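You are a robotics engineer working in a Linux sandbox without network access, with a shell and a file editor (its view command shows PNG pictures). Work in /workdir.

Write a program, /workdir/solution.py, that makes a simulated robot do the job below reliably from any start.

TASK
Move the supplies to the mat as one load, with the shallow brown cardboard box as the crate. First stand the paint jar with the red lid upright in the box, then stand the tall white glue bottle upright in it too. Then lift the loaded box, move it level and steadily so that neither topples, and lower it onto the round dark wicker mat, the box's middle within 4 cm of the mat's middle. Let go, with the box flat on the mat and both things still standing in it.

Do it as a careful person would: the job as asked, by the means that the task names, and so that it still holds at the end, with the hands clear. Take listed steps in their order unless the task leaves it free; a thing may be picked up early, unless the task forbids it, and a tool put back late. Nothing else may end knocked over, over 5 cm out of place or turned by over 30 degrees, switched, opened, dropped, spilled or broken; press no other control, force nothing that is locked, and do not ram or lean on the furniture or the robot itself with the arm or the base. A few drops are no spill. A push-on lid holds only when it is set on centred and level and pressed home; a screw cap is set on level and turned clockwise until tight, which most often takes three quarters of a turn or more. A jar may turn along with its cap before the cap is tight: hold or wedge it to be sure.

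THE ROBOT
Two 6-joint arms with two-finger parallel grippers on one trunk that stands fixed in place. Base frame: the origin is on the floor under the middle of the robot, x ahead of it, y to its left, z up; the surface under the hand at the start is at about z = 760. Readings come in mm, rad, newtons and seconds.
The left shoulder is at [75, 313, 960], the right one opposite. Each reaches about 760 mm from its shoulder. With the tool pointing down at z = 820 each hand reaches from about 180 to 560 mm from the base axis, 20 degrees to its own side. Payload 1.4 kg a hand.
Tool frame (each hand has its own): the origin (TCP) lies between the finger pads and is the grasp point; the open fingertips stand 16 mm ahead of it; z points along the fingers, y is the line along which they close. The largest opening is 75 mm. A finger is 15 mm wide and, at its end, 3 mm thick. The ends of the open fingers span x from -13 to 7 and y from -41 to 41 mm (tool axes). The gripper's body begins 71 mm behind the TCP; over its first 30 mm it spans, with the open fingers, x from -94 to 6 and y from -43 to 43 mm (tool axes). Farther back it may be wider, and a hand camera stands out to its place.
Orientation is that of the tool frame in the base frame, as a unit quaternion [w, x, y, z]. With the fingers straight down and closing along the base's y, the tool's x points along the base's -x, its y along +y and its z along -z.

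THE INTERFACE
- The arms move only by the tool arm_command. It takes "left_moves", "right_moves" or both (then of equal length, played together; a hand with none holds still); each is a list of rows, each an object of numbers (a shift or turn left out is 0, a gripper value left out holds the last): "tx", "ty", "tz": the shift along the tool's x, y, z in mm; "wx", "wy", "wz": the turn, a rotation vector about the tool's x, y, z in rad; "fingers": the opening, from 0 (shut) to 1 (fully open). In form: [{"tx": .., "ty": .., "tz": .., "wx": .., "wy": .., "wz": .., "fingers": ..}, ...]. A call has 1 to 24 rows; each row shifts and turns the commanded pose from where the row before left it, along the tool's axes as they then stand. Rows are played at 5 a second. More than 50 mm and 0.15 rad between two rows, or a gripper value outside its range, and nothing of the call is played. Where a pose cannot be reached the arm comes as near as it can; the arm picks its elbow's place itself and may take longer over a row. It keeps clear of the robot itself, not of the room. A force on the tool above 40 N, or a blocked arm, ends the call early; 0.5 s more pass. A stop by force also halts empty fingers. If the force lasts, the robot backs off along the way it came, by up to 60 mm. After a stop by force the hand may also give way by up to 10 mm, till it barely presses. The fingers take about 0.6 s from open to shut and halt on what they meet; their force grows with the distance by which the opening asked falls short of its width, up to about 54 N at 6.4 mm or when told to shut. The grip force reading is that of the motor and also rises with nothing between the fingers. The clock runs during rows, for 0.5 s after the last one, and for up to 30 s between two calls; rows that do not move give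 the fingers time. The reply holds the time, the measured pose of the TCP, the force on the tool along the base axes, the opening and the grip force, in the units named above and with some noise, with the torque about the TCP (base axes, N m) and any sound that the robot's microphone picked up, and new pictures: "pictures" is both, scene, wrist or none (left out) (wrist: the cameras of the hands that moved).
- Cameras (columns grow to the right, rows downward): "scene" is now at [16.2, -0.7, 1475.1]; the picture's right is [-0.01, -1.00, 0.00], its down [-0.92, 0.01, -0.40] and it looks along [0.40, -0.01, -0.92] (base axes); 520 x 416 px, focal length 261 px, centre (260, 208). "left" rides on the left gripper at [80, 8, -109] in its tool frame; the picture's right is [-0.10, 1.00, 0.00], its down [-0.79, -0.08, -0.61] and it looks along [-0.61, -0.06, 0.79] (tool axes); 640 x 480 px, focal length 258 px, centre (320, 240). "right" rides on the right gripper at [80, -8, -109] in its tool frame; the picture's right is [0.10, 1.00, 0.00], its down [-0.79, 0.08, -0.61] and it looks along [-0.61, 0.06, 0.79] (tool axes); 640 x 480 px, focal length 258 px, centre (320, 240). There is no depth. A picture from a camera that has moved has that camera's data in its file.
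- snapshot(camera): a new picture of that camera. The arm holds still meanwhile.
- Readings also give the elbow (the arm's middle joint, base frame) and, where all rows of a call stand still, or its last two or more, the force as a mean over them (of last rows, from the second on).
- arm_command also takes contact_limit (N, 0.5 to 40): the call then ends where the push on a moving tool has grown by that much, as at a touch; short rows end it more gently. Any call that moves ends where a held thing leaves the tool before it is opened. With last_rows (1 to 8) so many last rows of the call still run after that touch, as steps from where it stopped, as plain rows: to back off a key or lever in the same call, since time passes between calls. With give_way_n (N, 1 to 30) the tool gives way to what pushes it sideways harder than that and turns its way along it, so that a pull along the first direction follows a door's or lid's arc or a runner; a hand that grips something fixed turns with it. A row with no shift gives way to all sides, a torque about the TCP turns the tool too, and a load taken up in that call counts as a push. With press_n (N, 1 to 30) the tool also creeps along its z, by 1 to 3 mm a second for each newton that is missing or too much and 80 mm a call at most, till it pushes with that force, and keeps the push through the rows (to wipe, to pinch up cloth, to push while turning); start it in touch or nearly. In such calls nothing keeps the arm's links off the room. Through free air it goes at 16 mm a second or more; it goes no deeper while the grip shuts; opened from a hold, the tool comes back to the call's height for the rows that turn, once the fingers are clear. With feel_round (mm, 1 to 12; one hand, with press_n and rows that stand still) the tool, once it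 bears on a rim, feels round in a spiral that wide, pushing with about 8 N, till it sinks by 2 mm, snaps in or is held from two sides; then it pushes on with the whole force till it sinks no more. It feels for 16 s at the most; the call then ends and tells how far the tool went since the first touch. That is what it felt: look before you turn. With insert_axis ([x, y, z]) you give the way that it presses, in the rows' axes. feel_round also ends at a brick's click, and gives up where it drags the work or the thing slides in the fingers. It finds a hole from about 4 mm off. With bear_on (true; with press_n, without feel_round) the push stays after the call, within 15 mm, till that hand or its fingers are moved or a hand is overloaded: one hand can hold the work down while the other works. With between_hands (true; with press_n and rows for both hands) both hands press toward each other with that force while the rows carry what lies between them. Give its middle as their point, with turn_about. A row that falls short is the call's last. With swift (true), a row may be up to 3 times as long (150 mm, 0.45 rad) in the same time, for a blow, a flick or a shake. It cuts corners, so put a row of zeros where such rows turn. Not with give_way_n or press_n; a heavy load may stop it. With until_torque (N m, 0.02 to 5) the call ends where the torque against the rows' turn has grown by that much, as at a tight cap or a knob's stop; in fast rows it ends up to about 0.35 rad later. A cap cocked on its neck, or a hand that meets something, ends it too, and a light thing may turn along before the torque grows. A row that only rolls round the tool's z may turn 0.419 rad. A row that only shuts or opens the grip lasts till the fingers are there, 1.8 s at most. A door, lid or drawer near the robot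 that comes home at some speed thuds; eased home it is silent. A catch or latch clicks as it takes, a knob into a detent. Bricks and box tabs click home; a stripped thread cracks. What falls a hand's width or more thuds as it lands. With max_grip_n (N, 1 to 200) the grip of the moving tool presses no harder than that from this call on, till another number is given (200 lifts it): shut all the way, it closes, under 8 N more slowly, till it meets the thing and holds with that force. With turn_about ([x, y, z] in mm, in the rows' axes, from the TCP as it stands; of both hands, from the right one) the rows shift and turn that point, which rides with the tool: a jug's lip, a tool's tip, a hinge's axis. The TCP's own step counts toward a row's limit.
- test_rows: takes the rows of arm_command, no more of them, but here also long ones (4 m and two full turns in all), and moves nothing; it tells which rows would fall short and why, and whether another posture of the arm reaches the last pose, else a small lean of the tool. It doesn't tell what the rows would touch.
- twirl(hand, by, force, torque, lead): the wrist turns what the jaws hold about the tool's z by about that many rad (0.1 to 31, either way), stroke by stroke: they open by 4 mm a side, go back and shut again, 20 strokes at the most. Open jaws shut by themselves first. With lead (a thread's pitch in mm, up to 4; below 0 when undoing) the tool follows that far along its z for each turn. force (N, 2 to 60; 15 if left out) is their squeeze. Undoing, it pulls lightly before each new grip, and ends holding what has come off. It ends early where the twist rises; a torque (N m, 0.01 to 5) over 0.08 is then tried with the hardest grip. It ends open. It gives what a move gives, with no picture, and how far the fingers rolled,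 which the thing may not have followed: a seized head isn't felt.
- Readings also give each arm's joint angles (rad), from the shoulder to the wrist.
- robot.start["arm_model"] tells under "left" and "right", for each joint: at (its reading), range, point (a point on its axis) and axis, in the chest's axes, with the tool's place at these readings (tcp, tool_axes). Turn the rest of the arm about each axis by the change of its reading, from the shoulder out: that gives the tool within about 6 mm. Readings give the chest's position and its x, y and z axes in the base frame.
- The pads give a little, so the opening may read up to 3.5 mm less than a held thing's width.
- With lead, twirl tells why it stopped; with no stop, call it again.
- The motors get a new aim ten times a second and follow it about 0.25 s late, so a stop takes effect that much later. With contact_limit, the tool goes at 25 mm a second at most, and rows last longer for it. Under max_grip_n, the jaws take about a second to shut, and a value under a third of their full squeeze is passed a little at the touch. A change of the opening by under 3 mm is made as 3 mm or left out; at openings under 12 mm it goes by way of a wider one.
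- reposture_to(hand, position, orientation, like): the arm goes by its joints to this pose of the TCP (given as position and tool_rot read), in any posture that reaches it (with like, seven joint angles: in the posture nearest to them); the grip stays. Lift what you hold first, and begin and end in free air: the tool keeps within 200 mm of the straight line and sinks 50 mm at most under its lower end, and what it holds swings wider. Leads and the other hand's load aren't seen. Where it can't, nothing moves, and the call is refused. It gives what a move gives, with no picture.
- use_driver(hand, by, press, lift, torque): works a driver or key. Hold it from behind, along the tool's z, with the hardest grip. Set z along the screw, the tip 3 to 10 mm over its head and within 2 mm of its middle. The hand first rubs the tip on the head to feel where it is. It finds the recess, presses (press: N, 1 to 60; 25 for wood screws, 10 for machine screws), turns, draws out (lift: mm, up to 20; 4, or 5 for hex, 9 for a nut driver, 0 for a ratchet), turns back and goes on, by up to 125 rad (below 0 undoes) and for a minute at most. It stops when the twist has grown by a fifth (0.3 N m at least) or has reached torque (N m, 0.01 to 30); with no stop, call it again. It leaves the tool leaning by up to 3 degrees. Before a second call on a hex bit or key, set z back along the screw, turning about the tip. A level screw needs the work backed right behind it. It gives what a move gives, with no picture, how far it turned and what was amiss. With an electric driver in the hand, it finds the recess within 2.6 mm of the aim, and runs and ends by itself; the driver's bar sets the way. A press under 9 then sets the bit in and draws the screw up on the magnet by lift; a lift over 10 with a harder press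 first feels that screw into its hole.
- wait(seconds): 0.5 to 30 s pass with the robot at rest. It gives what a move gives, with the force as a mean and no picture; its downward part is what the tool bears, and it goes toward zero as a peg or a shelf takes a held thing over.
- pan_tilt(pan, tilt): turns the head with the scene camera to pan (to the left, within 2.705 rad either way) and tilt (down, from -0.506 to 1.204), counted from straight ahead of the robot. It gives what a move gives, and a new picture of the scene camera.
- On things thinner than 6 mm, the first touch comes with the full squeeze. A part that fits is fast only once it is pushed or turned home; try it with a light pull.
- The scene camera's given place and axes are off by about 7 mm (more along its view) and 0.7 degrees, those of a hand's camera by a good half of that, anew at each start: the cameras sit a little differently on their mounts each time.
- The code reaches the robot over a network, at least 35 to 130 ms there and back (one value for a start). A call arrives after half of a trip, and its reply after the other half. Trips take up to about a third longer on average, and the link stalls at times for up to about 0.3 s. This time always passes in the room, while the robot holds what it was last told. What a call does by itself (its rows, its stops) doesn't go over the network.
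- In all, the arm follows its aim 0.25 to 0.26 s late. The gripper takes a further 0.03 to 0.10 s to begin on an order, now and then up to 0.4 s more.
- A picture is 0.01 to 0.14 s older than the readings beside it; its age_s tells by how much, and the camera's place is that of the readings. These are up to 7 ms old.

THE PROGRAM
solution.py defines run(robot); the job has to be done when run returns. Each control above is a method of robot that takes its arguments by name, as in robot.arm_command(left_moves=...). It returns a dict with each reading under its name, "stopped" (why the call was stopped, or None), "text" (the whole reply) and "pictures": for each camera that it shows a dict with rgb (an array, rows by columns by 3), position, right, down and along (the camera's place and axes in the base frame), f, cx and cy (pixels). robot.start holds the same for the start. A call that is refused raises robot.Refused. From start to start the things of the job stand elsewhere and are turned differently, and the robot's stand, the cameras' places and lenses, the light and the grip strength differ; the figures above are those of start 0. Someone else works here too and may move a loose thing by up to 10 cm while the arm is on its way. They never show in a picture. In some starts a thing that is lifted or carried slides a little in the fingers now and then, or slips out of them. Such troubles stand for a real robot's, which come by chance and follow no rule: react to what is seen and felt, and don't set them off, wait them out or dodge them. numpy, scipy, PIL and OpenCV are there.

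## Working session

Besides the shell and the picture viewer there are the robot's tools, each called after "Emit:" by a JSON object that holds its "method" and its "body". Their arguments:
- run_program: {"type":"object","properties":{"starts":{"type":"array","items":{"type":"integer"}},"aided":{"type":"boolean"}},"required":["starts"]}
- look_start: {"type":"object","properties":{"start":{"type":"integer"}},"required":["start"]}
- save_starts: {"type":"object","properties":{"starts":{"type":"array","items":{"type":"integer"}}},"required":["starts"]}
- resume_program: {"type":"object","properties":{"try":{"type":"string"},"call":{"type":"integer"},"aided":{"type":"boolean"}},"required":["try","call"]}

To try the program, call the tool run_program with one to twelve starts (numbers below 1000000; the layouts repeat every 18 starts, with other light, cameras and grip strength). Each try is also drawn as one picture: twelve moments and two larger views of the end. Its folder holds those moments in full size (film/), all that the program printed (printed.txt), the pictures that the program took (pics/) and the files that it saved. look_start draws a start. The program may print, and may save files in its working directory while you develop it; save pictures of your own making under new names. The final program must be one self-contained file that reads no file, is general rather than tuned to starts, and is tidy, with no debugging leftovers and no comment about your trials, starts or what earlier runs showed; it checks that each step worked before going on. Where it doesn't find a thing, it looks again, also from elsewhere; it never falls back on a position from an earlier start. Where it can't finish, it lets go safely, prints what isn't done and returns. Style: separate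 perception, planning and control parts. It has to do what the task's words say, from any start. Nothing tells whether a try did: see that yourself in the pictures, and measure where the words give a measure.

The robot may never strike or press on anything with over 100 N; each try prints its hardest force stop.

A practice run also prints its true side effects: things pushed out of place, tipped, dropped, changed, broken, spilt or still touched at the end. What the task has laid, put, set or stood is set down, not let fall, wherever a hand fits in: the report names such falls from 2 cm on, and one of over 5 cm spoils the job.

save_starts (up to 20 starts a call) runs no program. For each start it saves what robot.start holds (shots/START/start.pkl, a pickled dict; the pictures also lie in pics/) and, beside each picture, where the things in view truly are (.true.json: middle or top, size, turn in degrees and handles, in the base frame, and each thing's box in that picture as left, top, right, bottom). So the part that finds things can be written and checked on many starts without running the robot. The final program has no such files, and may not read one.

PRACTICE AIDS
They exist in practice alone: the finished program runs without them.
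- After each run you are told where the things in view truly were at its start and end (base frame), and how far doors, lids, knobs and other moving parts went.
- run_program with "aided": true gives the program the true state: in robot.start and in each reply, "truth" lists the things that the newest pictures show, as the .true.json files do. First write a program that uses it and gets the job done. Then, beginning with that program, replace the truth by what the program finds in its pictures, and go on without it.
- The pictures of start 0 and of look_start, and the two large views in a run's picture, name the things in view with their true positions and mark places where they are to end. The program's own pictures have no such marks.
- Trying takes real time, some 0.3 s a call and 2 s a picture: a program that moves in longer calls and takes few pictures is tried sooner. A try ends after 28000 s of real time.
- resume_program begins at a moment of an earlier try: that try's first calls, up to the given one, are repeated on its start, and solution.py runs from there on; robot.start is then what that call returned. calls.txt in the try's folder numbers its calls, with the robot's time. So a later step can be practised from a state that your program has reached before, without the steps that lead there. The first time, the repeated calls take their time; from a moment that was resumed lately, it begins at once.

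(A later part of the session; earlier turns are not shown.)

View /workdir/view/lefts.png

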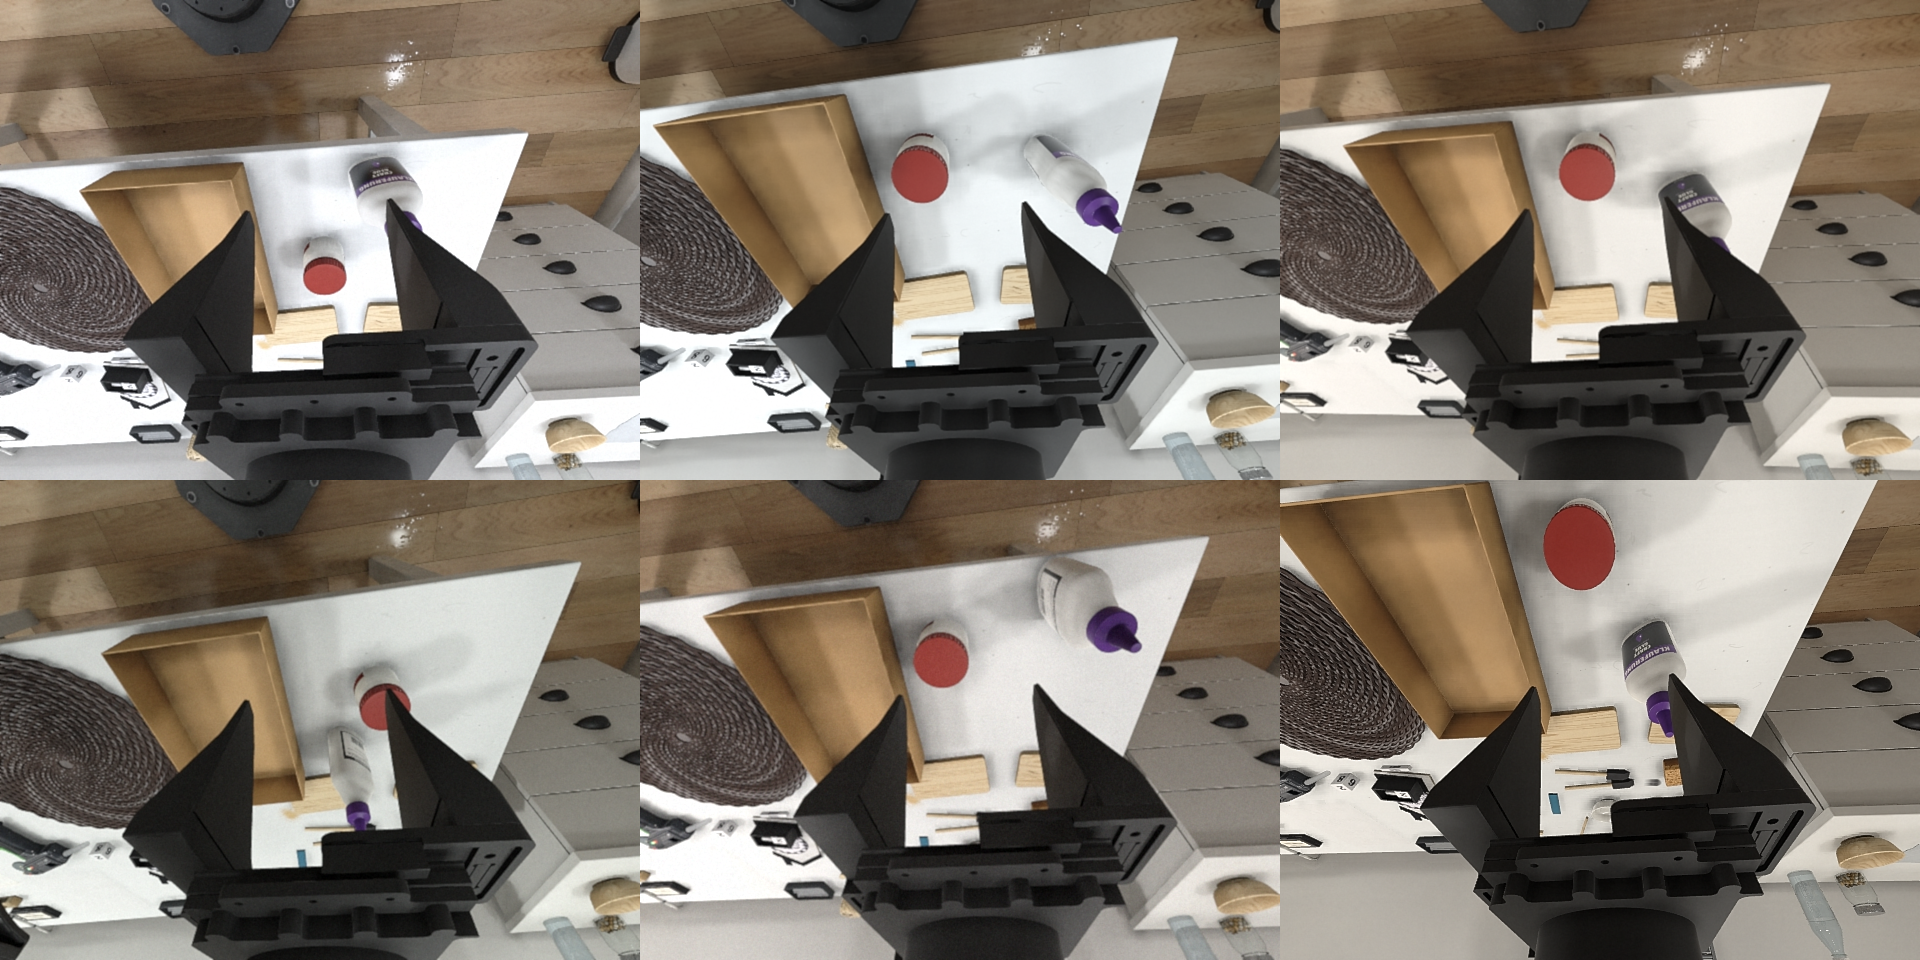

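```bash
cd /workdir && cat > tools/kin.py <<'E'
import numpy as np, pickle
from scipy.spatial.transform import Rotation as Rot
from scipy.optimize import least_squares
J=[0,1,3,4,5,6]
class Arm:
    def __init__(s,start,side):
        m=start['arm_model'][side]
        s.at=np.array(m['at'])[J]; s.rng=np.array(m['range'])[J]
        C=np.array(start['chest axes']).T; c=np.array(start['chest position'])
        s.pt=np.array(m['point'])[J]@C.T+c; s.ax=np.array(m['axis'])[J]@C.T
        s.ax/=np.linalg.norm(s.ax,axis=1)[:,None]
        s.tcp=C@np.array(m['tcp'])+c; s.R=C@np.array(m['tool_axes']).T
    def fk(s,q,full=False):
        R=np.eye(3); t=np.zeros(3); P=[];A=[]
        for i in range(6):
            P.append(R@s.pt[i]+t);A.append(R@s.ax[i])
            r=Rot.from_rotvec(s.ax[i]*(q[i]-s.at[i])).as_matrix()
            t=t+R@(s.pt[i]-r@s.pt[i]); R=R@r
        if full: return R@s.tcp+t,R@s.R,np.array(P),np.array(A)
        return R@s.tcp+t,R@s.R
    def ik(s,p,R,q0=None):
        q=s.at.copy() if q0 is None else q0.copy()
        for it in range(60):
            pp,RR,P,A=s.fk(q,True)
            e=np.r_[p-pp,200*Rot.from_matrix(R@RR.T).as_rotvec()]
            if np.linalg.norm(e)<0.05: break
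            Jm=np.vstack([np.cross(A,pp-P).T,200*A.T])
            dq=np.linalg.solve(Jm.T@Jm+25*np.eye(6),Jm.T@e)
            dq*=min(1,0.4/np.abs(dq).max())
            q=np.clip(q+dq,s.rng[:,0],s.rng[:,1])
        return q,np.linalg.norm(e)
DOWN=np.diag([-1.,1,-1])
def tool(yaw,tilt,roll=0):
    return Rot.from_euler('ZYX',[yaw,-tilt,roll],degrees=True).as_matrix()@DOWN
E
python3 - <<'E'
import sys; sys.path.insert(0,'/workdir/tools')
from kin import *
np.set_printoptions(precision=2,suppress=True,linewidth=160)
s=pickle.load(open('/workdir/shots/1/start.pkl','rb'))
L=Arm(s,'left');R=Arm(s,'right')
print(L.fk(L.at), tool(0,30))
print('right arm on right wall')
for p in [(490,25,800),(490,25,850),(390,25,800),(353,48,800),(590,25,800),(490,125,800),(540,-385,810),(540,-385,850),(440,-285,850),(640,-385,850)]:
    for t in [0,10,20,30,40]:
        q,e=R.ik(np.array(p,float),tool(0,t))
        print(p,t,q,round(e,1))
E
```

```text
(array([319.45, 232.74, 976.1 ]), array([[-1.  , -0.  ,  0.01],
       [-0.  ,  1.  , -0.01],
       [-0.01, -0.01, -1.  ]])) [[-0.87  0.    0.5 ]
 [ 0.    1.    0.  ]
 [-0.5   0.   -0.87]]
right arm on right wall
(490, 25, 800) 0 [0.6  1.52 0.04 1.54 1.57 0.6 ] 39.3
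(490, 25, 800) 10 [0.63 1.48 0.09 1.43 1.67 0.62] 13.6
(490, 25, 800) 20 [0.67 1.11 0.84 0.91 1.78 0.64] 0.0
(490, 25, 800) 30 [0.7  0.95 1.18 0.59 1.9  0.63] 0.0
(490, 25, 800) 40 [0.74 0.85 1.43 0.3  2.02 0.61] 0.0
(490, 25, 850) 0 [0.6  1.44 0.03 1.54 1.57 0.6 ] 38.3
(490, 25, 850) 10 [0.63 1.42 0.03 1.54 1.67 0.62] 21.5
(490, 25, 850) 20 [0.67 1.09 0.67 1.1  1.78 0.64] 0.0
(490, 25, 850) 30 [0.7  0.89 1.09 0.75 1.9  0.63] 0.0
(490, 25, 850) 40 [0.74 0.77 1.36 0.45 2.02 0.61] 0.0
(390, 25, 800) 0 [0.72 1.05 0.97 1.12 1.57 0.72] 0.0
(390, 25, 800) 10 [0.76 0.89 1.25 0.88 1.69 0.75] 0.0
(390, 25, 800) 20 [0.8  0.78 1.47 0.65 1.82 0.77] 0.0
(390, 25, 800) 30 [0.85 0.69 1.65 0.43 1.96 0.78] 0.0
(390, 25, 800) 40 [0.9  0.64 1.81 0.21 2.1  0.77] 0.0
(353, 48, 800) 0 [0.8  0.99 1.08 1.07 1.57 0.8 ] 0.0
(353, 48, 800) 10 [0.85 0.86 1.31 0.86 1.7  0.84] 0.0
(353, 48, 800) 20 [0.9  0.76 1.5  0.66 1.84 0.87] 0.0
(353, 48, 800) 30 [0.95 0.68 1.66 0.47 1.99 0.88] 0.0
(353, 48, 800) 40 [1.01 0.64 1.8  0.28 2.15 0.88] 0.0
(590, 25, 800) 0 [0.52 1.54 0.03 1.53 1.57 0.52] 122.0
(590, 25, 800) 10 [0.54 1.53 0.03 1.4  1.66 0.53] 88.5
(590, 25, 800) 20 [0.56 1.53 0.03 1.26 1.75 0.53] 54.7
(590, 25, 800) 30 [0.59 1.54 0.03 1.12 1.85 0.52] 21.4
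(590, 25, 800) 40 [0.62 1.23 0.71 0.6  1.95 0.5 ] 0.0
(490, 125, 800) 0 [0.73 1.54 0.03 1.54 1.57 0.73] 100.7
(490, 125, 800) 10 [0.76 1.53 0.03 1.43 1.69 0.76] 72.5
(490, 125, 800) 20 [0.8  1.52 0.04 1.32 1.82 0.77] 44.5
(490, 125, 800) 30 [0.84 1.49 0.12 1.16 1.95 0.76] 19.0
(490, 125, 800) 40 [0.87 1.23 0.68 0.73 2.09 0.74] 0.0
(540, -385, 810) 0 [-0.16  1.43  0.16  1.54  1.57 -0.16] 2.3
(540, -385, 810) 10 [-0.17  1.    1.01  0.96  1.54 -0.17] 0.0
(540, -385, 810) 20 [-0.18  0.81  1.36  0.62  1.51 -0.17] 0.0
(540, -385, 810) 30 [-0.19  0.69  1.64  0.3   1.47 -0.17] 0.0
(540, -385, 810) 40 [-0.21  0.6   1.87 -0.02  1.44 -0.16] 0.0
(540, -385, 850) 0 [-0.16  1.22  0.44  1.45  1.57 -0.16] 37.7
(540, -385, 850) 10 [-0.17  0.97  0.91  1.1   1.54 -0.17] 0.0
(540, -385, 850) 20 [-0.18  0.76  1.29  0.75  1.51 -0.17] 0.0
(540, -385, 850) 30 [-0.19  0.62  1.58  0.43  1.47 -0.17] 0.0
(540, -385, 850) 40 [-0.21  0.52  1.82  0.12  1.44 -0.16] 0.0
(440, -285, 850) 0 [0.04 0.67 1.45 1.02 1.57 0.04] 0.0
(440, -285, 850) 10 [0.04 0.51 1.69 0.77 1.58 0.04] 0.0
(440, -285, 850) 20 [0.04 0.37 1.92 0.51 1.58 0.04] 0.0
(440, -285, 850) 30 [0.05 0.25 2.13 0.24 1.59 0.04] 0.0
(440, -285, 850) 40 [ 0.05  0.16  2.32 -0.04  1.6   0.04] 0.0
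(640, -385, 850) 0 [-0.13  1.37  0.21  1.49  1.57 -0.14] 97.4
(640, -385, 850) 10 [-0.14  1.24  0.43  1.27  1.55 -0.14] 65.1
(640, -385, 850) 20 [-0.15  1.23  0.43  1.12  1.52 -0.14] 26.3
(640, -385, 850) 30 [-0.16  1.08  0.75  0.8   1.49 -0.14] 0.0
(640, -385, 850) 40 [-0.17  0.88  1.2   0.38  1.46 -0.13] 0.0
```

```bash
cd /workdir && cat > tools/base_dev.py <<'E'
import numpy as np, pickle, time
from scipy.spatial.transform import Rotation as Rot
np.set_printoptions(precision=1,suppress=True,linewidth=160)
DOWN=np.diag([-1.,1,-1])
def tool(yaw,tilt,roll=0):
    return Rot.from_euler('ZYX',[yaw,-tilt,roll],degrees=True).as_matrix()@DOWN
def q2R(q): return Rot.from_quat([q[1],q[2],q[3],q[0]]).as_matrix()
LOG=[]
class Hand:
    def __init__(s,robot,side):
        s.r=robot;s.side=side;s.last=robot.start
        s.p=np.array(robot.start[side+'_position']);s.R=q2R(robot.start[side+'_tool_rot'])
    def meas(s): return np.array(s.last[s.side+'_position']),q2R(s.last[s.side+'_tool_rot'])
    def rows(s,p,R,step=30,rstep=0.12,hold=0,fingers=None):
        p=np.array(p,float)
        w=Rot.from_matrix(s.R.T@R).as_rotvec()
        n=max(1,int(np.ceil(max(np.linalg.norm(p-s.p)/step,np.linalg.norm(w)/rstep))))
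        d=(p-s.p)/n; out=[]
        for i in range(n):
            t=s.R.T@d; r=dict(tx=t[0],ty=t[1],tz=t[2],wx=w[0]/n,wy=w[1]/n,wz=w[2]/n)
            r={k:float(v) for k,v in r.items()}
            if fingers is not None: r['fingers']=fingers
            out.append(r); s.p=s.p+d; s.R=s.R@Rot.from_rotvec(w/n).as_matrix()
        return out+[{'tx':0.}]*hold
    def play(s,rows,tag='',**k):
        for i in range(0,len(rows),24):
            kk=dict(k)
            if i+24<len(rows): kk.pop('pictures',None)
            s.last=s.r.arm_command(**{s.side+'_moves':rows[i:i+24]},**kk)
            if s.last['stopped']: break
        s.report(tag); return s.last
    def report(s,tag):
        p,R=s.meas(); L=s.last
        LOG.append((tag,s.side,s.p.copy(),s.R.copy(),L))
        print(tag,s.side,'t',L['time_s'],'cmd',s.p,'meas-cmd',p-s.p,'rot',np.degrees(Rot.from_matrix(R@s.R.T).as_rotvec()),'F',L[s.side+'_force'],'T',L[s.side+'_ft_torque'],'w',L[s.side+'_width'],L[s.side+'_gripper_force'],L['stopped'])
    def go(s,p,R=None,tag='',step=30,rstep=0.12,hold=0,fingers=None,**k):
        return s.play(s.rows(p,s.R if R is None else R,step,rstep,hold,fingers),tag,**k)
def thing(st,name):
    for t in st['truth']:
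        if t['name']==name and 'centre' in t: return t
def dump(): pickle.dump(LOG,open('log.pkl','wb'))
E
cat tools/base_dev.py > solution.py; cat >> solution.py <<'E'
def run(robot):
    print(robot.start.keys()); print(robot.start['truth'])
    L=Hand(robot,'left');R=Hand(robot,'right')
    for i in range(3): L.play([{'tx':0.}],'zero')
    print(L.last['text'])
    L.go(L.p+[0,0,70],tag='up')
    for i in range(3): L.play([{'tx':0.}],'zero')
    R.go(R.p+[0,0,50],tag='up')
    R.go([200,-560,1000],tool(-60,0),tag='park')
    L.go([200,560,1040],tool(60,0),tag='park')
    r=robot.pan_tilt(pan=0,tilt=0.95); print(r['text']); LOG.append(('scene','',0,0,r))
    b=np.array([375,310,760.])
    L.go([300,310,1050],tool(0,0),tag='a',pictures='both')
    L.go([330,310,1000],tool(0,20),tag='b',pictures='both')
    L.go([290,310,950],tool(0,30),tag='b',pictures='both')
    L.go([290,310,890],tool(0,40),tag='b',pictures='both')
    L.go([290,310,1000],tool(0,20),tag='b')
    L.go([440,238,1000],tool(0,20),tag='b',pictures='both')
    L.go([490,238,880],tool(0,20),tag='b',pictures='both')
    L.go([490,238,880],tool(0,20),tag='b',fingers=0,hold=4,pictures='wrist')
    R.go([400,-100,950],tool(0,20),tag='b',pictures='both')
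    R.go([470,-25,870],tool(0,25),tag='b',pictures='both')
    print(R.last['text'])
    dump()
E
```

```text
(no output)
```

Emit:
{"method": "run_program", "body": {"starts": [1], "aided": true}}

```text
start 1: the program ran to its end; ended at 33 s after 21 calls; force stops 0; side effects: none; picture: runs/002_start1/film.png
truly, at the start (base frame, mm): barn red paint jar middle [502.0, 238.0, 794.0], turned 70.0 degrees; gift box top [490.0, 60.0, 764.0], turned 0.0 degrees; glue bottle middle [375.0, 310.0, 847.0], turned -82.0 degrees; gift box middle [490.0, 60.0, 790.0], turned 0.0 degrees; wicker mat middle [540.0, -250.0, 764.0], turned -90.0 degrees; blank plaque middle [685.0, 180.0, 766.0], turned -86.0 degrees; rough plaque middle [680.0, 380.0, 766.0], turned -95.0 degrees
truly, at the end (base frame, mm): barn red paint jar middle [502.0, 238.0, 794.0], turned 70.0 degrees; gift box top [490.0, 60.0, 764.0], turned 0.0 degrees; glue bottle middle [375.0, 310.0, 847.0], turned -82.0 degrees; gift box middle [490.0, 60.0, 790.0], turned 0.0 degrees; wicker mat middle [540.0, -250.0, 764.0], turned -90.0 degrees; blank plaque middle [685.0, 180.0, 766.0], turned -86.0 degrees; rough plaque middle [680.0, 380.0, 766.0], turned -95.0 degrees; foam brush middle [816.0, 195.0, 766.0], turned 82.0 degrees; sanding block middle [805.0, 400.0, 775.0], turned -82.0 degrees; month bar middle [769.0, -218.0, 765.0], turned 87.0 degrees; foam brush middle [865.0, 205.0, 766.0], turned 96.0 degrees; low digit cube middle [822.0, -219.0, 782.0], turned -104.0 degrees; block calendar middle [869.0, -251.0, 782.0], turned -104.0 degrees
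 75.0
right_gripper_force: 0.1
right_joint angles: [-1.073, 0.246, 0.0, 1.515, 1.377, 1.573, -0.023]
right_elbow: [100.1, -374.0, 1216.0]
chest position: [0.0, -0.1, 959.9]
chest axes: [[1.0, 0.0, 0.0], [0.0, 1.0, 0.0], [0.0, 0.0, 1.0]]
head pan, tilt: [-0.002, 0.951]
a left t 17.0 cmd [ 300.  310. 1050.] meas-cmd [ -8.3  18.5 -14.5] rot [-0.2 -0.8  4.6] F [-4.0, -0.4, -3.1] T [-0.01, -0.08, 0.01] w 75.0 0.1 None
b left t 18.2 cmd [ 330.  310. 1000.] meas-cmd [ -5.2  21.2 -14.8] rot [-0.1 -0.2  4.3] F [5.9, 1.3, 3.2] T [-0.02, 0.07, -0.07] w 75.0 0.0 None
b left t 19.4 cmd [290. 310. 950.] meas-cmd [ -5.   17.3 -14.7] rot [ 0.1 -0.   4.4] F [2.7, -0.7, 3.4] T [-0.02, 0.12, 0.01] w 75.0 0.1 None
b left t 20.6 cmd [290. 310. 890.] meas-cmd [ -4.8  19.1 -14.4] rot [-0.2 -0.4  4.6] F [4.2, -0.3, 2.0] T [-0.04, 0.1, 0.02] w 75.0 0.1 None
b left t 21.9 cmd [ 290.  310. 1000.] meas-cmd [ -8.6  18.7 -18.7] rot [-0.  -0.9  4.7] F [-3.0, 0.1, -3.7] T [-0.02, -0.07, -0.02] w 75.0 0.2 None
b left t 23.7 cmd [ 440.  238. 1000.] meas-cmd [ -2.9  30.9 -15.4] rot [-0.3 -1.   4.5] F [-7.9, 2.1, -4.0] T [-0.03, -0.09, -0.04] w 75.0 0.1 None
b left t 25.3 cmd [490. 238. 880.] meas-cmd [  0.7  31.9 -10.8] rot [-0.2 -1.   4.6] F [-1.1, 0.1, 2.4] T [0.0, 0.08, 0.01] w 75.0 0.0 None
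b left t 27.3 cmd [490. 238. 880.] meas-cmd [  0.5  32.3 -11.4] rot [-0.2 -0.9  4.6] F [-4.1, -1.4, 0.6] T [0.02, -0.01, 0.04] w 0.0 36.1 None
b right t 31.2 cmd [ 400. -100.  950.] meas-cmd [-3.9 -2.9 -9.1] rot [ 0.7  0.2 -0.5] F [-5.4, -3.2, -2.2] T [0.01, 0.05, 0.03] w 75.0 0.0 None
b right t 32.8 cmd [470. -25. 870.] meas-cmd [-2.2 -2.9 -7.2] rot [0.4 0.  0.2] F [-7.3, -6.0, -0.4] T [0.01, 0.05, 0.02] w 75.0 0.1 None
time_s: 32.8
left_position: [490.6, 270.6, 868.5]
left_tool_rot: [0.181, -0.04, 0.983, 0.005]
left_force: [-2.5, 0.9, 0.4]
left_ft_torque: [0.02, 0.04, 0.0]
left_width: 0.0
left_gripper_force: 36.3
left_joint angles: [0.073, 0.51, 0.0, 1.63, 0.641, 1.621, 0.145]
left_elbow: [207.8, 289.1, 1190.0]
right_position: [467.8, -27.9, 862.8]
right_tool_rot: [0.216, -0.001, 0.976, 0.004]
right_force: [-7.3, -6.0, -0.4]
right_ft_torque: [0.01, 0.05, 0.02]
right_width: 75.0
right_gripper_force: 0.1
right_joint angles: [0.621, 0.716, 0.0, 1.328, 0.733, 1.812, 0.576]
right_elbow: [217.0, -187.0, 1159.0]
right joints allow a turn about the tool's z of: [1.396, -2.618]
chest position: [0.0, -0.1, 959.9]
chest axes: [[1.0, 0.0, 0.0], [0.0, 1.0, 0.0], [0.0, 0.0, 1.0]]
head pan, tilt: [-0.002, 0.951]
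```

```bash
cd /workdir && ls -R runs/002_start1 | head -80; head -c 5000 runs/002_start1/printed.txt; cat runs/002_start1/calls.txt | cut -c1-200
```

```text
runs/002_start1:
calls.txt
film
film.png
log.pkl
pics
printed.txt
solution.py

runs/002_start1/film:
00_0s.png
01_6s.png
02_14s.png
03_15s.png
04_17s.png
05_18s.png
06_21s.png
07_24s.png
08_25s.png
09_31s.png
10_33s.png
11_33s.png

runs/002_start1/pics:
000_left.json
000_left.png
000_right.json
000_right.png
000_scene.json
000_scene.png
013_scene.json
013_scene.png
014_left.json
014_left.png
014_scene.json
014_scene.png
015_left.json
015_left.png
015_scene.json
015_scene.png
016_left.json
016_left.png
016_scene.json
016_scene.png
017_left.json
017_left.png
017_scene.json
017_scene.png
019_left.json
019_left.png
019_scene.json
019_scene.png
020_left.json
020_left.png
020_scene.json
020_scene.png
021_left.json
021_left.png
022_right.json
022_right.png
022_scene.json
022_scene.png
023_right.json
023_right.png
023_scene.json
023_scene.png
dict_keys(['stopped', 'text', 'time_s', 'left_position', 'left_tool_rot', 'left_force', 'left_ft_torque', 'left_width', 'left_gripper_force', 'left_joint angles', 'left_elbow', 'right_position', 'right_tool_rot', 'right_force', 'right_ft_torque', 'right_width', 'right_gripper_force', 'right_joint angles', 'right_elbow', 'chest position', 'chest axes', 'head pan, tilt', 'truth', 'pictures', 'arm_model'])
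[{'name': 'barn red paint jar', 'centre': [502.0, 238.0, 794.0], 'size': [62.0, 62.0, 68.0], 'yaw': 70.0, 'tilt': 0, 'foot_top_z': [760.0, 828.0]}, {'name': 'gift box', 'top': [490.0, 60.0, 764.0], 'size': [274.0, 164.0], 'yaw': 0.0}, {'name': 'glue bottle', 'centre': [375.0, 310.0, 847.0], 'size': [66.0, 42.0, 175.0], 'yaw': -82.0, 'tilt': 0, 'foot_top_z': [760.0, 935.0]}, {'name': 'gift box', 'centre': [490.0, 60.0, 790.0], 'size': [280.0, 170.0, 60.0], 'yaw': 0.0, 'tilt': 0, 'foot_top_z': [760.0, 820.0]}, {'name': 'wicker mat', 'centre': [540.0, -250.0, 764.0], 'size': [392.0, 392.0, 8.0], 'yaw': -90.0, 'tilt': 0, 'foot_top_z': [760.0, 768.0]}, {'name': 'blank plaque', 'centre': [685.0, 180.0, 766.0], 'size': [150.0, 100.0, 12.0], 'yaw': -86.0, 'tilt': 0, 'foot_top_z': [760.0, 772.0]}, {'name': 'rough plaque', 'centre': [680.0, 380.0, 766.0], 'size': [140.0, 90.0, 12.0], 'yaw': -95.0, 'tilt': 0, 'foot_top_z': [760.0, 772.0]}]
zero left t 0.8 cmd [319.3 232.9 976.1] meas-cmd [0.1 0.2 0. ] rot [-0.   0.   0.1] F [-0.5, -0.6, 0.2] T [0.03, 0.02, 0.0] w 75.0 0.2 None
zero left t 1.5 cmd [319.3 232.9 976.1] meas-cmd [0.1 0.2 0. ] rot [-0.   0.   0.1] F [0.0, 0.2, 0.9] T [0.03, 0.02, 0.01] w 75.0 0.0 None
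zero left t 2.3 cmd [319.3 232.9 976.1] meas-cmd [0.1 0.2 0. ] rot [-0.   0.   0.1] F [0.6, -0.4, -0.3] T [0.0, -0.04, 0.04] w 75.0 0.0 None
time_s: 2.3
left_position: [319.4, 233.1, 976.1]
left_tool_rot: [0.004, -0.001, 1.0, -0.005]
left_force: [0.6, -0.4, -0.3]
left_mean force: [0.09, -0.02, 0.03]
left_ft_torque: [0.0, -0.04, 0.04]
left_width: 75.0
left_gripper_force: 0.0
left_joint angles: [0.213, 0.136, 0.0, 1.693, 1.3, 1.562, 0.215]
left_elbow: [115.1, 288.1, 1222.1]
right_position: [317.6, -105.7, 976.3]
right_tool_rot: [0.002, 0.0, 1.0, -0.001]
right_force: [0.3, -1.0, 0.9]
right_mean force: [0.03, 0.16, 0.18]
right_ft_torque: [0.01, -0.01, 0.0]
right_width: 75.0
right_gripper_force: 0.1
right_joint angles: [0.574, 0.333, 0.0, 1.449, 1.358, 1.574, 0.574]
right_elbow: [149.0, -242.1, 1210.1]
left joints allow a turn about the tool's z of: [2.443, -1.92]
chest position: [0.0, -0.1, 959.9]
chest axes: [[1.0, 0.0, 0.0], [0.0, 1.0, 0.0], [0.0, 0.0, 1.0]]
head pan, tilt: [0.028, 0.918]
up left t 3.5 cmd [ 319.3  232.9 1046.1] meas-cmd [  1.9  -0.2 -13. ] rot [-0.2 -0.8  0.1] F [-3.4, 1.0, -3.2] T [0.0, -0.12, -0.03] w 75.0 0.1 None
zero left t 4.2 cmd [ 319.3  232.9 1046.1] meas-cmd [  2.   -0.2 -13. ] rot [-0.2 -0.8  0.1] F [-3.0, 0.6, -2.4] T [-0.03, -0.11, -0.01] w 75.0 0.2 None
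zero left t 5.0 cmd [ 319.3  232.9 1046.1] meas-cmd [  2.   -0.2 -13. ] rot [-0.2 -0.8  0.1] F [-3.9, 1.3, -1.8] T [-0.02, -0.04, 0.01] w 75.0 0.1 None
zero left t 5.8 cmd [ 319.3  232.9 1046.1] meas-cmd [  2.1  -0.3 -12.9] rot [-0.2 -0.8  0.1] F [-2.9, 1.0, -3.6] T [-0.04, -0.1, 0.01] w 75.0 0.0 None
up right t 6.8 cmd [ 317.4 -105.7 1026.3] meas-cmd [-2.1 -1.7 -6.4] rot [ 0.1 -0.1 -0.1] F [3.5, 0.9, 2.2] T [-0.04, 0.05, 0.02] w 75.0 0.1 None
park right t 10.6 cmd [ 200. -560. 1000.] meas-cmd [ -1.5   2.  -11.6] rot [-0.3  0.  -0.2] F [-0.9, 4.9, -3.0] T [-0.06, 0.0, -0.03] w 75.0 0.1 None
park left t 13.6 cmd [ 200.  560. 1040.] meas-cmd [  0.6   0.2 -15.1] rot [ 0.7 -0.5 -0.5] F [-1.4, -3.3, -2.5] T [0.04, 0.0, -0.02] w 75.0 0.1 None
time_s: 14.6
left_position: [200.6, 560.2, 1025.0]
left_tool_rot: [0.007, -0.496, 0.868, 0.003]
left_force: [-2.0, -3.0, -2.5]
left_ft_torque: [0.02, -0.04, -0.01]
left_width: 75.0
left_gripper_force: 0.0
left_joint angles: [-1.072, 0.265, 0.0, 1.342, 1.52, 1.567, -0.033]
left_elbow: [103.0, 378.2, 1215.0]
right_position: [198.6, -558.3, 988.5]
right_tool_rot: [0.001, 0.502, 0.865, -0.002]
right_force: [-1.3, 3.6, -2.3]
right_ft_torque: [-0.03, -0.03, -0.05]
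right_width: 75.0
right_gripper_force: 0.1
right_joint angles: [-1.073, 0.246, 0.0, 1.515, 1.377, 1.573, -0.023]
right_elbow: [100.1, -374.0, 1216.0]
chest position: [0.0, -0.1, 959.9]
chest axes: [[1.0, 0.0, 0.0], [0.0, 1.0, 0.0], [0.0, 0.0, 1.0]]
head pan, tilt: [-0.002, 0.951]
a left t 17.0 cmd [ 300.  310. 1050.] meas-cmd [ -8.3  18.5 -14.5] rot [-0.2 -0.8  4.6] F [-4.0, -0.4, -3.1] T [-0.01, -0.08, 0.01] w 75.0 0.1 None
b left t 18.2 cmd [ 330.  310. 1000.] meas-cmd [ -5.2  21.2 -14.8] rot [-0.1 -0.2  4.3] F [5.9, 1.3, 3.2] T [-0.02, 0.07, -0.07] w 75.0 0.0 None
b left t 19.4 cmd [290. 310. 950.] meas-cmd [ -5.   17.3 -14.7] rot [ 0.1 -0.   4.4] F [2.7, -0.7, 3.4] T [-0.02, 0.12, 0.01] w 75.0 0.1 None
b left t 20.6 cmd [290. 310. 890.] meas-cmd [ -4.8  19.1 -14.4] rot [-0.2 -0.4  4.6] F [4.2, -0.3, 2.0] T [-0.04, 0.1, 0.02] w 75.0 0.1 None
1 0.8 s arm_command
2 1.5 s arm_command
3 2.3 s arm_command
4 3.5 s arm_command
5 4.2 s arm_command
6 5.0 s arm_command
7 5.8 s arm_command
8 6.8 s arm_command
9 10.6 s arm_command
10 13.6 s arm_command
11 14.6 s pan_tilt
12 17.0 s arm_command
13 18.2 s arm_command
14 19.4 s arm_command
15 20.6 s arm_command
16 21.9 s arm_command
17 23.7 s arm_command
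18 25.3 s arm_command
19 27.3 s arm_command
20 31.2 s arm_command
21 32.8 s arm_command
```

View /workdir/runs/002_start1/film.png

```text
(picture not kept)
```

```bash
cd /workdir && python3 - <<'E'
import pickle, numpy as np
from PIL import Image
L=pickle.load(open('runs/002_start1/log.pkl','rb'))
for t in L:
    if t[0] in('a',): print(t[4]['text']); print(t[4].keys())
for t in L:
    print(t[0],t[1],[l for l in t[4]['text'].split('\n') if not l.startswith(('left_','right_','chest','time','head'))], t[4]['left_joint angles'])
ims=[np.array(Image.open(f'runs/002_start1/pics/{n}.png').convert('RGB')) for n in ['014_left','015_left','016_left','017_left','020_left','021_left']]
Image.fromarray(np.vstack([np.hstack(ims[:3]),np.hstack(ims[3:])])).save('view/a.png')
E
```

```text
time_s: 17.0
left_position: [291.7, 328.5, 1035.5]
left_tool_rot: [0.007, -0.04, 0.999, -0.002]
left_force: [-4.0, -0.4, -3.1]
left_ft_torque: [-0.01, -0.08, 0.01]
left_width: 75.0
left_gripper_force: 0.1
left_joint angles: [-0.119, 0.028, 0.0, 1.574, 1.525, 1.566, -0.037]
left_elbow: [86.9, 303.1, 1224.0]
left hand out of reach, approached as far as the arm can: row 9 (row 9: joint 4 at its end (1 is at the shoulder); short by 21.0 mm and 0.07 rad)
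right_position: [198.6, -558.5, 988.6]
right_tool_rot: [0.001, 0.502, 0.865, -0.002]
right_force: [-2.3, 4.0, -2.3]
right_ft_torque: [-0.02, 0.0, -0.03]
right_width: 75.0
right_gripper_force: 0.0
right_joint angles: [-1.075, 0.246, 0.0, 1.513, 1.377, 1.573, -0.023]
right_elbow: [100.1, -374.0, 1216.0]
left joints allow a turn about the tool's z of: [1.571, -1.745]
chest position: [0.0, -0.1, 959.9]
chest axes: [[1.0, 0.0, 0.0], [0.0, 1.0, 0.0], [0.0, 0.0, 1.0]]
head pan, tilt: [-0.002, 0.951]
dict_keys(['stopped', 'text', 'time_s', 'left_position', 'left_tool_rot', 'left_force', 'left_ft_torque', 'left_width', 'left_gripper_force', 'left_joint angles', 'left_elbow', 'left hand out of reach, approached as far as the arm can', 'right_position', 'right_tool_rot', 'right_force', 'right_ft_torque', 'right_width', 'right_gripper_force', 'right_joint angles', 'right_elbow', "left joints allow a turn about the tool's z of", 'chest position', 'chest axes', 'head pan, tilt', 'truth', 'pictures'])
zero left ["left joints allow a turn about the tool's z of: [2.443, -1.92]"] [0.213, 0.136, 0.0, 1.693, 1.3, 1.562, 0.215]
zero left ["left joints allow a turn about the tool's z of: [2.443, -1.92]"] [0.213, 0.136, 0.0, 1.693, 1.3, 1.562, 0.215]
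zero left ["left joints allow a turn about the tool's z of: [2.443, -1.92]"] [0.213, 0.136, 0.0, 1.693, 1.3, 1.562, 0.215]
up left ['left hand out of reach, approached as far as the arm can: row 3 (row 3: joint 4 at its end (1 is at the shoulder); short by 13.0 mm and 0.0 rad)', "left joints allow a turn about the tool's z of: [2.443, -1.92]"] [0.213, 0.154, 0.0, 1.445, 1.52, 1.562, 0.213]
zero left ["left joints allow a turn about the tool's z of: [2.443, -1.92]"] [0.213, 0.154, 0.0, 1.445, 1.518, 1.562, 0.213]
zero left ["left joints allow a turn about the tool's z of: [2.443, -1.92]"] [0.213, 0.154, 0.0, 1.445, 1.518, 1.562, 0.213]
zero left ["left joints allow a turn about the tool's z of: [2.443, -1.92]"] [0.213, 0.154, 0.0, 1.445, 1.518, 1.562, 0.213]
up right ['right hand out of reach, approached as far as the arm can: row 2 (row 2: joint 4 at its end (1 is at the shoulder); short by 8.0 mm and 0.0 rad)', "right joints allow a turn about the tool's z of: [1.396, -0.349]"] [0.213, 0.154, 0.0, 1.443, 1.518, 1.562, 0.213]
park right ["right joints allow a turn about the tool's z of: [2.094, -2.094]"] [0.213, 0.154, 0.0, 1.443, 1.518, 1.562, 0.213]
park left ["left joints allow a turn about the tool's z of: [2.094, -2.094]"] [-1.072, 0.265, 0.0, 1.342, 1.52, 1.567, -0.033]
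scene  [] [-1.072, 0.265, 0.0, 1.342, 1.52, 1.567, -0.033]
a left ['left hand out of reach, approached as far as the arm can: row 9 (row 9: joint 4 at its end (1 is at the shoulder); short by 21.0 mm and 0.07 rad)', "left joints allow a turn about the tool's z of: [1.571, -1.745]"] [-0.119, 0.028, 0.0, 1.574, 1.525, 1.566, -0.037]
b left ["left joints allow a turn about the tool's z of: [2.094, -2.269]"] [-0.119, -0.18, 0.0, 1.967, 1.002, 1.557, -0.042]
b left ["left joints allow a turn about the tool's z of: [2.094, -2.269]"] [-0.129, -0.501, 0.0, 2.417, 0.7, 1.546, -0.047]
b left ["left joints allow a turn about the tool's z of: [2.094, -2.094]"] [-0.155, -0.607, 0.0, 2.782, 0.264, 1.518, -0.056]
b left ["left joints allow a turn about the tool's z of: [2.094, -2.269]"] [-0.134, -0.358, 0.0, 2.112, 1.025, 1.55, -0.049]
b left ["left joints allow a turn about the tool's z of: [2.269, -1.92]"] [0.087, 0.236, 0.0, 1.543, 1.0, 1.623, 0.157]
b left ["left joints allow a turn about the tool's z of: [2.269, -1.92]"] [0.075, 0.508, 0.0, 1.632, 0.641, 1.621, 0.147]
b left ["left joints allow a turn about the tool's z of: [2.269, -1.92]"] [0.073, 0.51, 0.0, 1.632, 0.641, 1.621, 0.145]
b right ["right joints allow a turn about the tool's z of: [1.571, -2.618]"] [0.073, 0.51, 0.0, 1.63, 0.641, 1.621, 0.145]
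b right ["right joints allow a turn about the tool's z of: [1.396, -2.618]"] [0.073, 0.51, 0.0, 1.63, 0.641, 1.621, 0.145]
```

View /workdir/view/a.png

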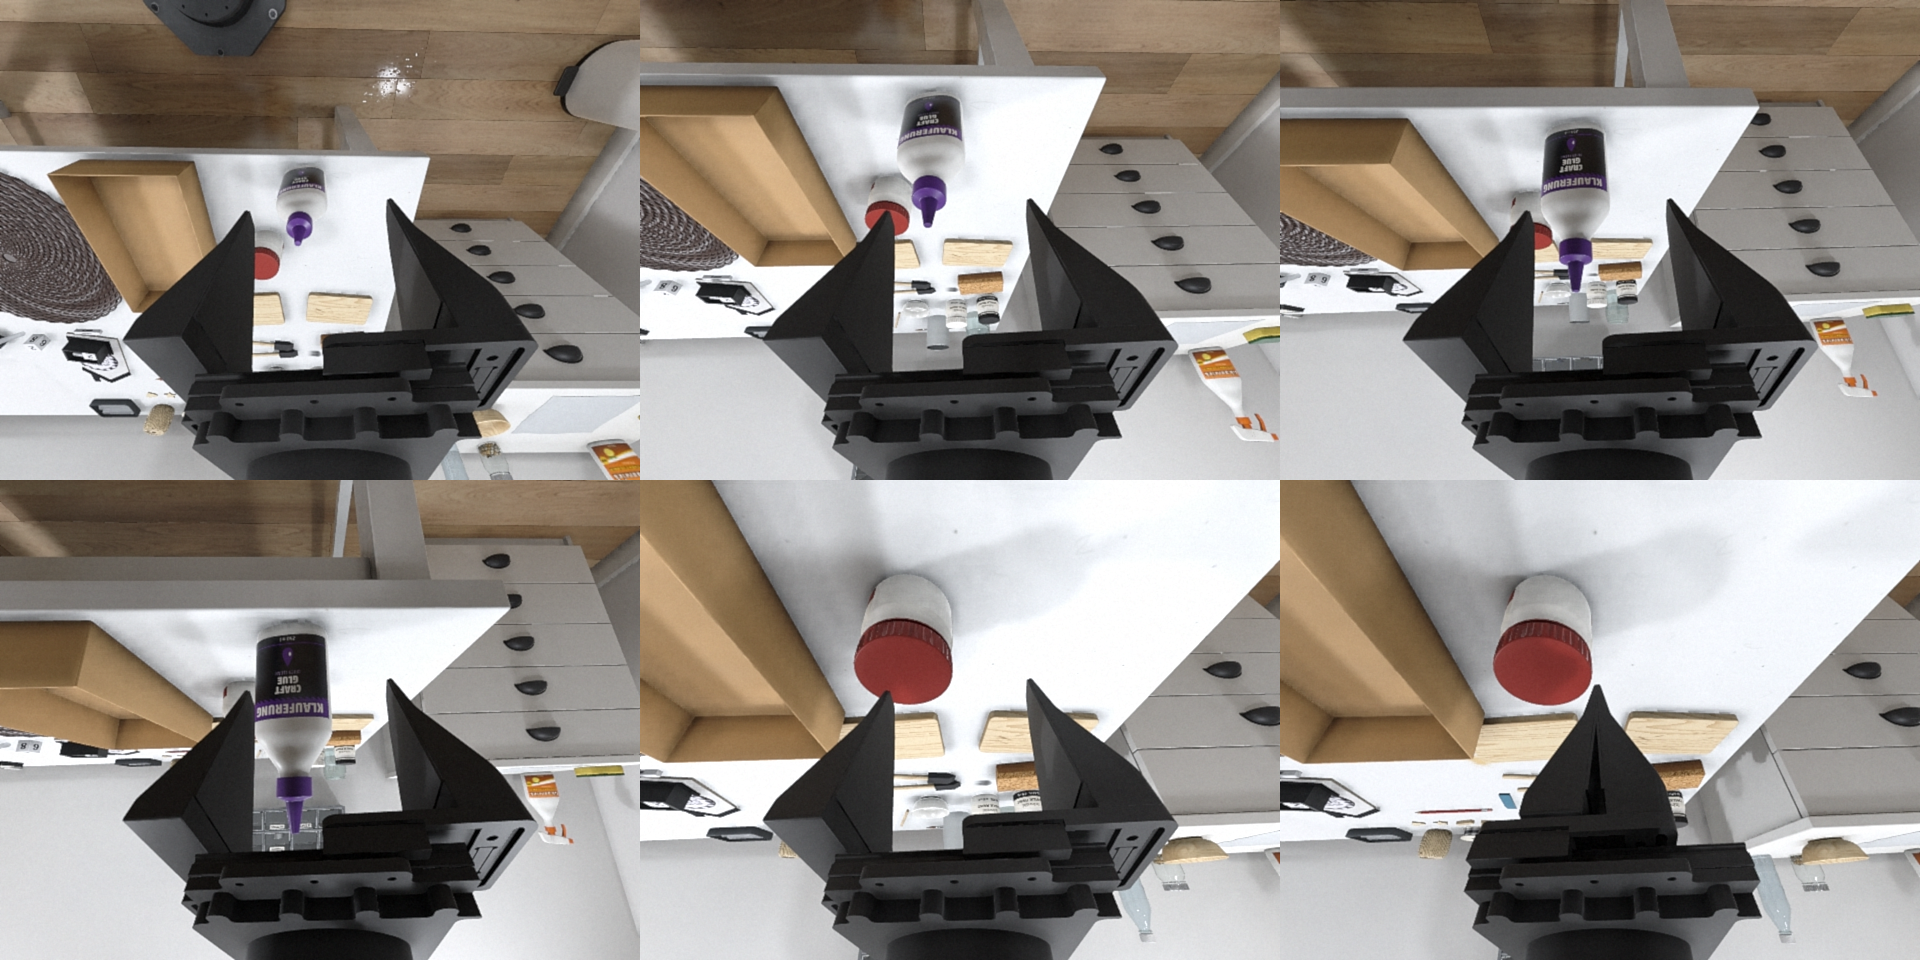

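```bash
cd /workdir && cat >> tools/base_dev.py <<'E'
def sync(h):
    h.p,h.R=h.meas()
def goto(h,p,R=None,tag='',n=1,**k):
    R=h.meas()[1] if R is None else R
    for i in range(n):
        sync(h); kk=dict(k)
        if i<n-1: kk.pop('pictures',None)
        r=h.go(p,R,tag,**kk)
        for l in r['text'].split('\n'):
            if not l.startswith(('left_','right_','chest','time','head','left joints','right joints')): print('   !',l)
    return r
def show(r,names=('barn red paint jar','glue bottle','gift box')):
    for t in r.get('truth',[]):
        if t['name'] in names and 'centre' in t: print('      ',t['name'],t['centre'],'yaw',t['yaw'],'tilt',t['tilt'],t['foot_top_z'])
E
cat tools/base_dev.py > solution.py; cat >> solution.py <<'E'
def run(robot):
    st=robot.start
    L=Hand(robot,'left');R=Hand(robot,'right')
    goto(L,L.p+[0,0,30],tool(0,15),tag='up')
    goto(R,[200,-560,980],tool(-60,10),tag='park')
    goto(L,[200,560,1010],tool(60,15),tag='park')
    r=robot.pan_tilt(pan=0,tilt=0.95)
    jar=np.array(thing(r,'barn red paint jar')['centre']); bot=np.array(thing(r,'glue bottle')['centre']); box=np.array(thing(r,'gift box')['centre']); mat=np.array(thing(r,'wicker mat')['centre'])
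    T=tool(-15,20)
    goto(L,[jar[0]-20,jar[1],1000],T,tag='over',pictures='both')
    goto(L,[jar[0],jar[1],865],T,tag='pre',n=2,pictures='both')
    goto(L,[jar[0],jar[1],812],T,tag='at',n=1,step=15,pictures='both')
    show(L.play([{'fingers':0}]+[{'tx':0}]*3,'grip',max_grip_n=30,pictures='both'))
    show(goto(L,[jar[0],jar[1],900],T,tag='lift',step=15,pictures='both'))
    d=box+[-60,-10,0]
    show(goto(L,[d[0],d[1],900],T,tag='over box',n=2,step=20,pictures='both'))
    show(goto(L,[d[0],d[1],830],T,tag='low',step=15,pictures='both'))
    show(goto(L,[d[0],d[1],800],T,tag='touch',step=5,contact_limit=6,pictures='both'))
    show(L.play([{'fingers':1}]+[{'tx':0}]*2,'open',pictures='both'))
    show(goto(L,[d[0],d[1],1000],T,tag='up',step=20,pictures='both'))
    T=tool(-15,25)
    goto(L,[bot[0]-30,bot[1],990],T,tag='over',pictures='both')
    goto(L,[bot[0]-20,bot[1],950],T,tag='pre',n=2,pictures='both')
    goto(L,[bot[0],bot[1],897],T,tag='at',n=2,step=15,pictures='both')
    show(L.play([{'fingers':0}]+[{'tx':0}]*3,'grip',max_grip_n=40,pictures='both'))
    show(goto(L,[bot[0],bot[1],990],T,tag='lift',step=15,pictures='both'))
    d=box+[30,30,0]
    show(goto(L,[d[0],d[1],990],T,tag='over box',n=2,step=20,pictures='both'))
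    show(goto(L,[d[0],d[1],915],T,tag='low',step=15,pictures='both'))
    show(goto(L,[d[0],d[1],880],T,tag='touch',step=5,contact_limit=6,pictures='both'))
    show(L.play([{'fingers':1}]+[{'tx':0}]*2,'open',pictures='both'))
    show(goto(L,[d[0]-30,d[1],990],T,tag='up',step=20,pictures='both'))
    goto(L,[200,560,1010],tool(60,15),tag='park')
    T=tool(0,25)
    g=box+[0,-83.5,0]
    goto(R,[g[0]-30,g[1]-30,950],T,tag='over',pictures='both')
    goto(R,[g[0]-15,g[1],860],T,tag='pre',n=2,fingers=0.5,pictures='both')
    goto(R,[g[0],g[1],795],T,tag='at',n=2,step=15,pictures='both')
    show(R.play([{'fingers':0}]+[{'tx':0}]*3,'grip',max_grip_n=200,pictures='both'))
    for i in range(5):
        show(R.go(R.p+[0,0,15],tag='lift',step=5,pictures='both'))
    show(robot.wait(seconds=3)); 
    show(R.go(R.p+np.r_[mat[:2]-box[:2],0],tag='carry',step=15,pictures='both'))
    for i in range(6):
        show(R.go(R.p+[0,0,-12],tag='lower',step=4,pictures='both'))
    show(R.play([{'fingers':0.5}]+[{'tx':0}]*2,'open',pictures='both'))
    show(R.go(R.p+[-20,0,100],tag='away',step=15,pictures='both'))
    dump()
E
```

```text
(no output)
```

Emit:
{"method": "run_program", "body": {"starts": [1], "aided": true}}

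```text
start 1: the program ran to its end; ended at 88 s after 51 calls; force stops 0; side effects: none; picture: runs/003_start1/film.png
truly, at the start (base frame, mm): barn red paint jar middle [502.0, 238.0, 794.0], turned 70.0 degrees; gift box top [490.0, 60.0, 764.0], turned 0.0 degrees; glue bottle middle [375.0, 310.0, 847.0], turned -82.0 degrees; gift box middle [490.0, 60.0, 790.0], turned 0.0 degrees; wicker mat middle [540.0, -250.0, 764.0], turned -90.0 degrees; blank plaque middle [685.0, 180.0, 766.0], turned -86.0 degrees; rough plaque middle [680.0, 380.0, 766.0], turned -95.0 degrees
truly, at the end (base frame, mm): barn red paint jar middle [428.0, 34.0, 798.0], turned 73.0 degrees; gift box top [483.0, 38.0, 764.0], turned 6.0 degrees; glue bottle middle [504.0, 83.0, 851.0], turned -59.0 degrees; gift box middle [483.0, 38.0, 790.0], turned 6.0 degrees; wicker mat middle [540.0, -250.0, 764.0], turned -90.0 degrees; wood offcut middle [695.0, 43.0, 764.0], turned -50.0 degrees; month bar middle [769.0, -218.0, 765.0], turned 87.0 degrees; blank plaque middle [685.0, 180.0, 766.0], turned -86.0 degrees; block calendar middle [869.0, -251.0, 782.0], turned -104.0 degrees; high digit cube middle [800.0, -350.0, 774.0], turned -90.0 degrees
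truly, parts that move: loaded glue stick slides from 0 (shut) to 126 (open) mm: 0 at the start, 0 to 0 on the way, 0 at the end
] F [-0.6, -0.2, 2.2] T [-0.04, 0.05, 0.01] w 0.0 38.1 None
       barn red paint jar [428.0, 30.0, 798.0] yaw 73.0 tilt 0 [764.0, 832.0]
       glue bottle [504.0, 78.0, 851.0] yaw -60.0 tilt 0 [764.0, 939.0]
       gift box [483.0, 32.0, 790.0] yaw 6.0 tilt 0 [760.0, 820.0]
lower right t 81.1 cmd [ 540.  -333.5  834. ] meas-cmd [-38.2 252.5  -4.3] rot [-0.6  0.3 -0.3] F [0.9, 0.4, 1.8] T [-0.04, 0.07, -0.02] w 0.0 38.5 None
       barn red paint jar [428.0, 30.0, 798.0] yaw 73.0 tilt 0 [764.0, 832.0]
       glue bottle [504.0, 78.0, 851.0] yaw -60.0 tilt 0 [764.0, 939.0]
       gift box [483.0, 32.0, 790.0] yaw 6.0 tilt 0 [760.0, 820.0]
lower right t 82.2 cmd [ 540.  -333.5  822. ] meas-cmd [-39.2 252.4  -4.4] rot [-0.6  0.3 -0.3] F [-4.5, -2.1, 1.9] T [0.01, 0.0, -0.02] w 0.0 39.0 None
       barn red paint jar [428.0, 30.0, 798.0] yaw 73.0 tilt 0 [764.0, 832.0]
       glue bottle [504.0, 78.0, 851.0] yaw -60.0 tilt 0 [764.0, 939.0]
       gift box [483.0, 32.0, 790.0] yaw 6.0 tilt 0 [760.0, 820.0]
lower right t 83.4 cmd [ 540.  -333.5  810. ] meas-cmd [-38.4 252.7  -4.3] rot [-0.6  0.3 -0.3] F [-0.1, 0.2, 1.7] T [-0.01, 0.04, -0.02] w 0.0 38.4 None
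       barn red paint jar [428.0, 30.0, 798.0] yaw 73.0 tilt 0 [764.0, 832.0]
       glue bottle [504.0, 78.0, 851.0] yaw -60.0 tilt 0 [764.0, 939.0]
       gift box [483.0, 32.0, 790.0] yaw 6.0 tilt 0 [760.0, 820.0]
lower right t 84.6 cmd [ 540.  -333.5  798. ] meas-cmd [-39.1 252.6  -4.3] rot [-0.6  0.3 -0.3] F [1.0, 0.7, 1.6] T [-0.04, 0.03, -0.03] w 0.0 38.7 None
       barn red paint jar [428.0, 30.0, 798.0] yaw 73.0 tilt 0 [764.0, 832.0]
       glue bottle [504.0, 78.0, 851.0] yaw -60.0 tilt 0 [764.0, 939.0]
       gift box [483.0, 32.0, 790.0] yaw 6.0 tilt 0 [760.0, 820.0]
open right t 86.4 cmd [ 540.  -333.5  798. ] meas-cmd [-39.4 252.   -5.2] rot [-0.9  0.3 -0.3] F [-0.5, 0.5, -0.5] T [-0.02, -0.02, -0.05] w 38.0 0.0 None
       barn red paint jar [428.0, 34.0, 798.0] yaw 73.0 tilt 0 [764.0, 832.0]
       glue bottle [504.0, 83.0, 851.0] yaw -59.0 tilt 0 [764.0, 939.0]
       gift box [483.0, 38.0, 790.0] yaw 6.0 tilt 0 [760.0, 820.0]
away right t 88.4 cmd [ 520.  -333.5  898. ] meas-cmd [-40.7 250.4 -20.1] rot [-1.4  1.8 -0.2] F [0.3, -1.2, -2.2] T [0.03, -0.08, 0.05] w 38.0 0.0 None
       barn red paint jar [428.0, 34.0, 798.0] yaw 73.0 tilt 0 [764.0, 832.0]
       glue bottle [504.0, 83.0, 851.0] yaw -59.0 tilt 0 [764.0, 939.0]
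       gift box [483.0, 38.0, 790.0] yaw 6.0 tilt 0 [760.0, 820.0]
```

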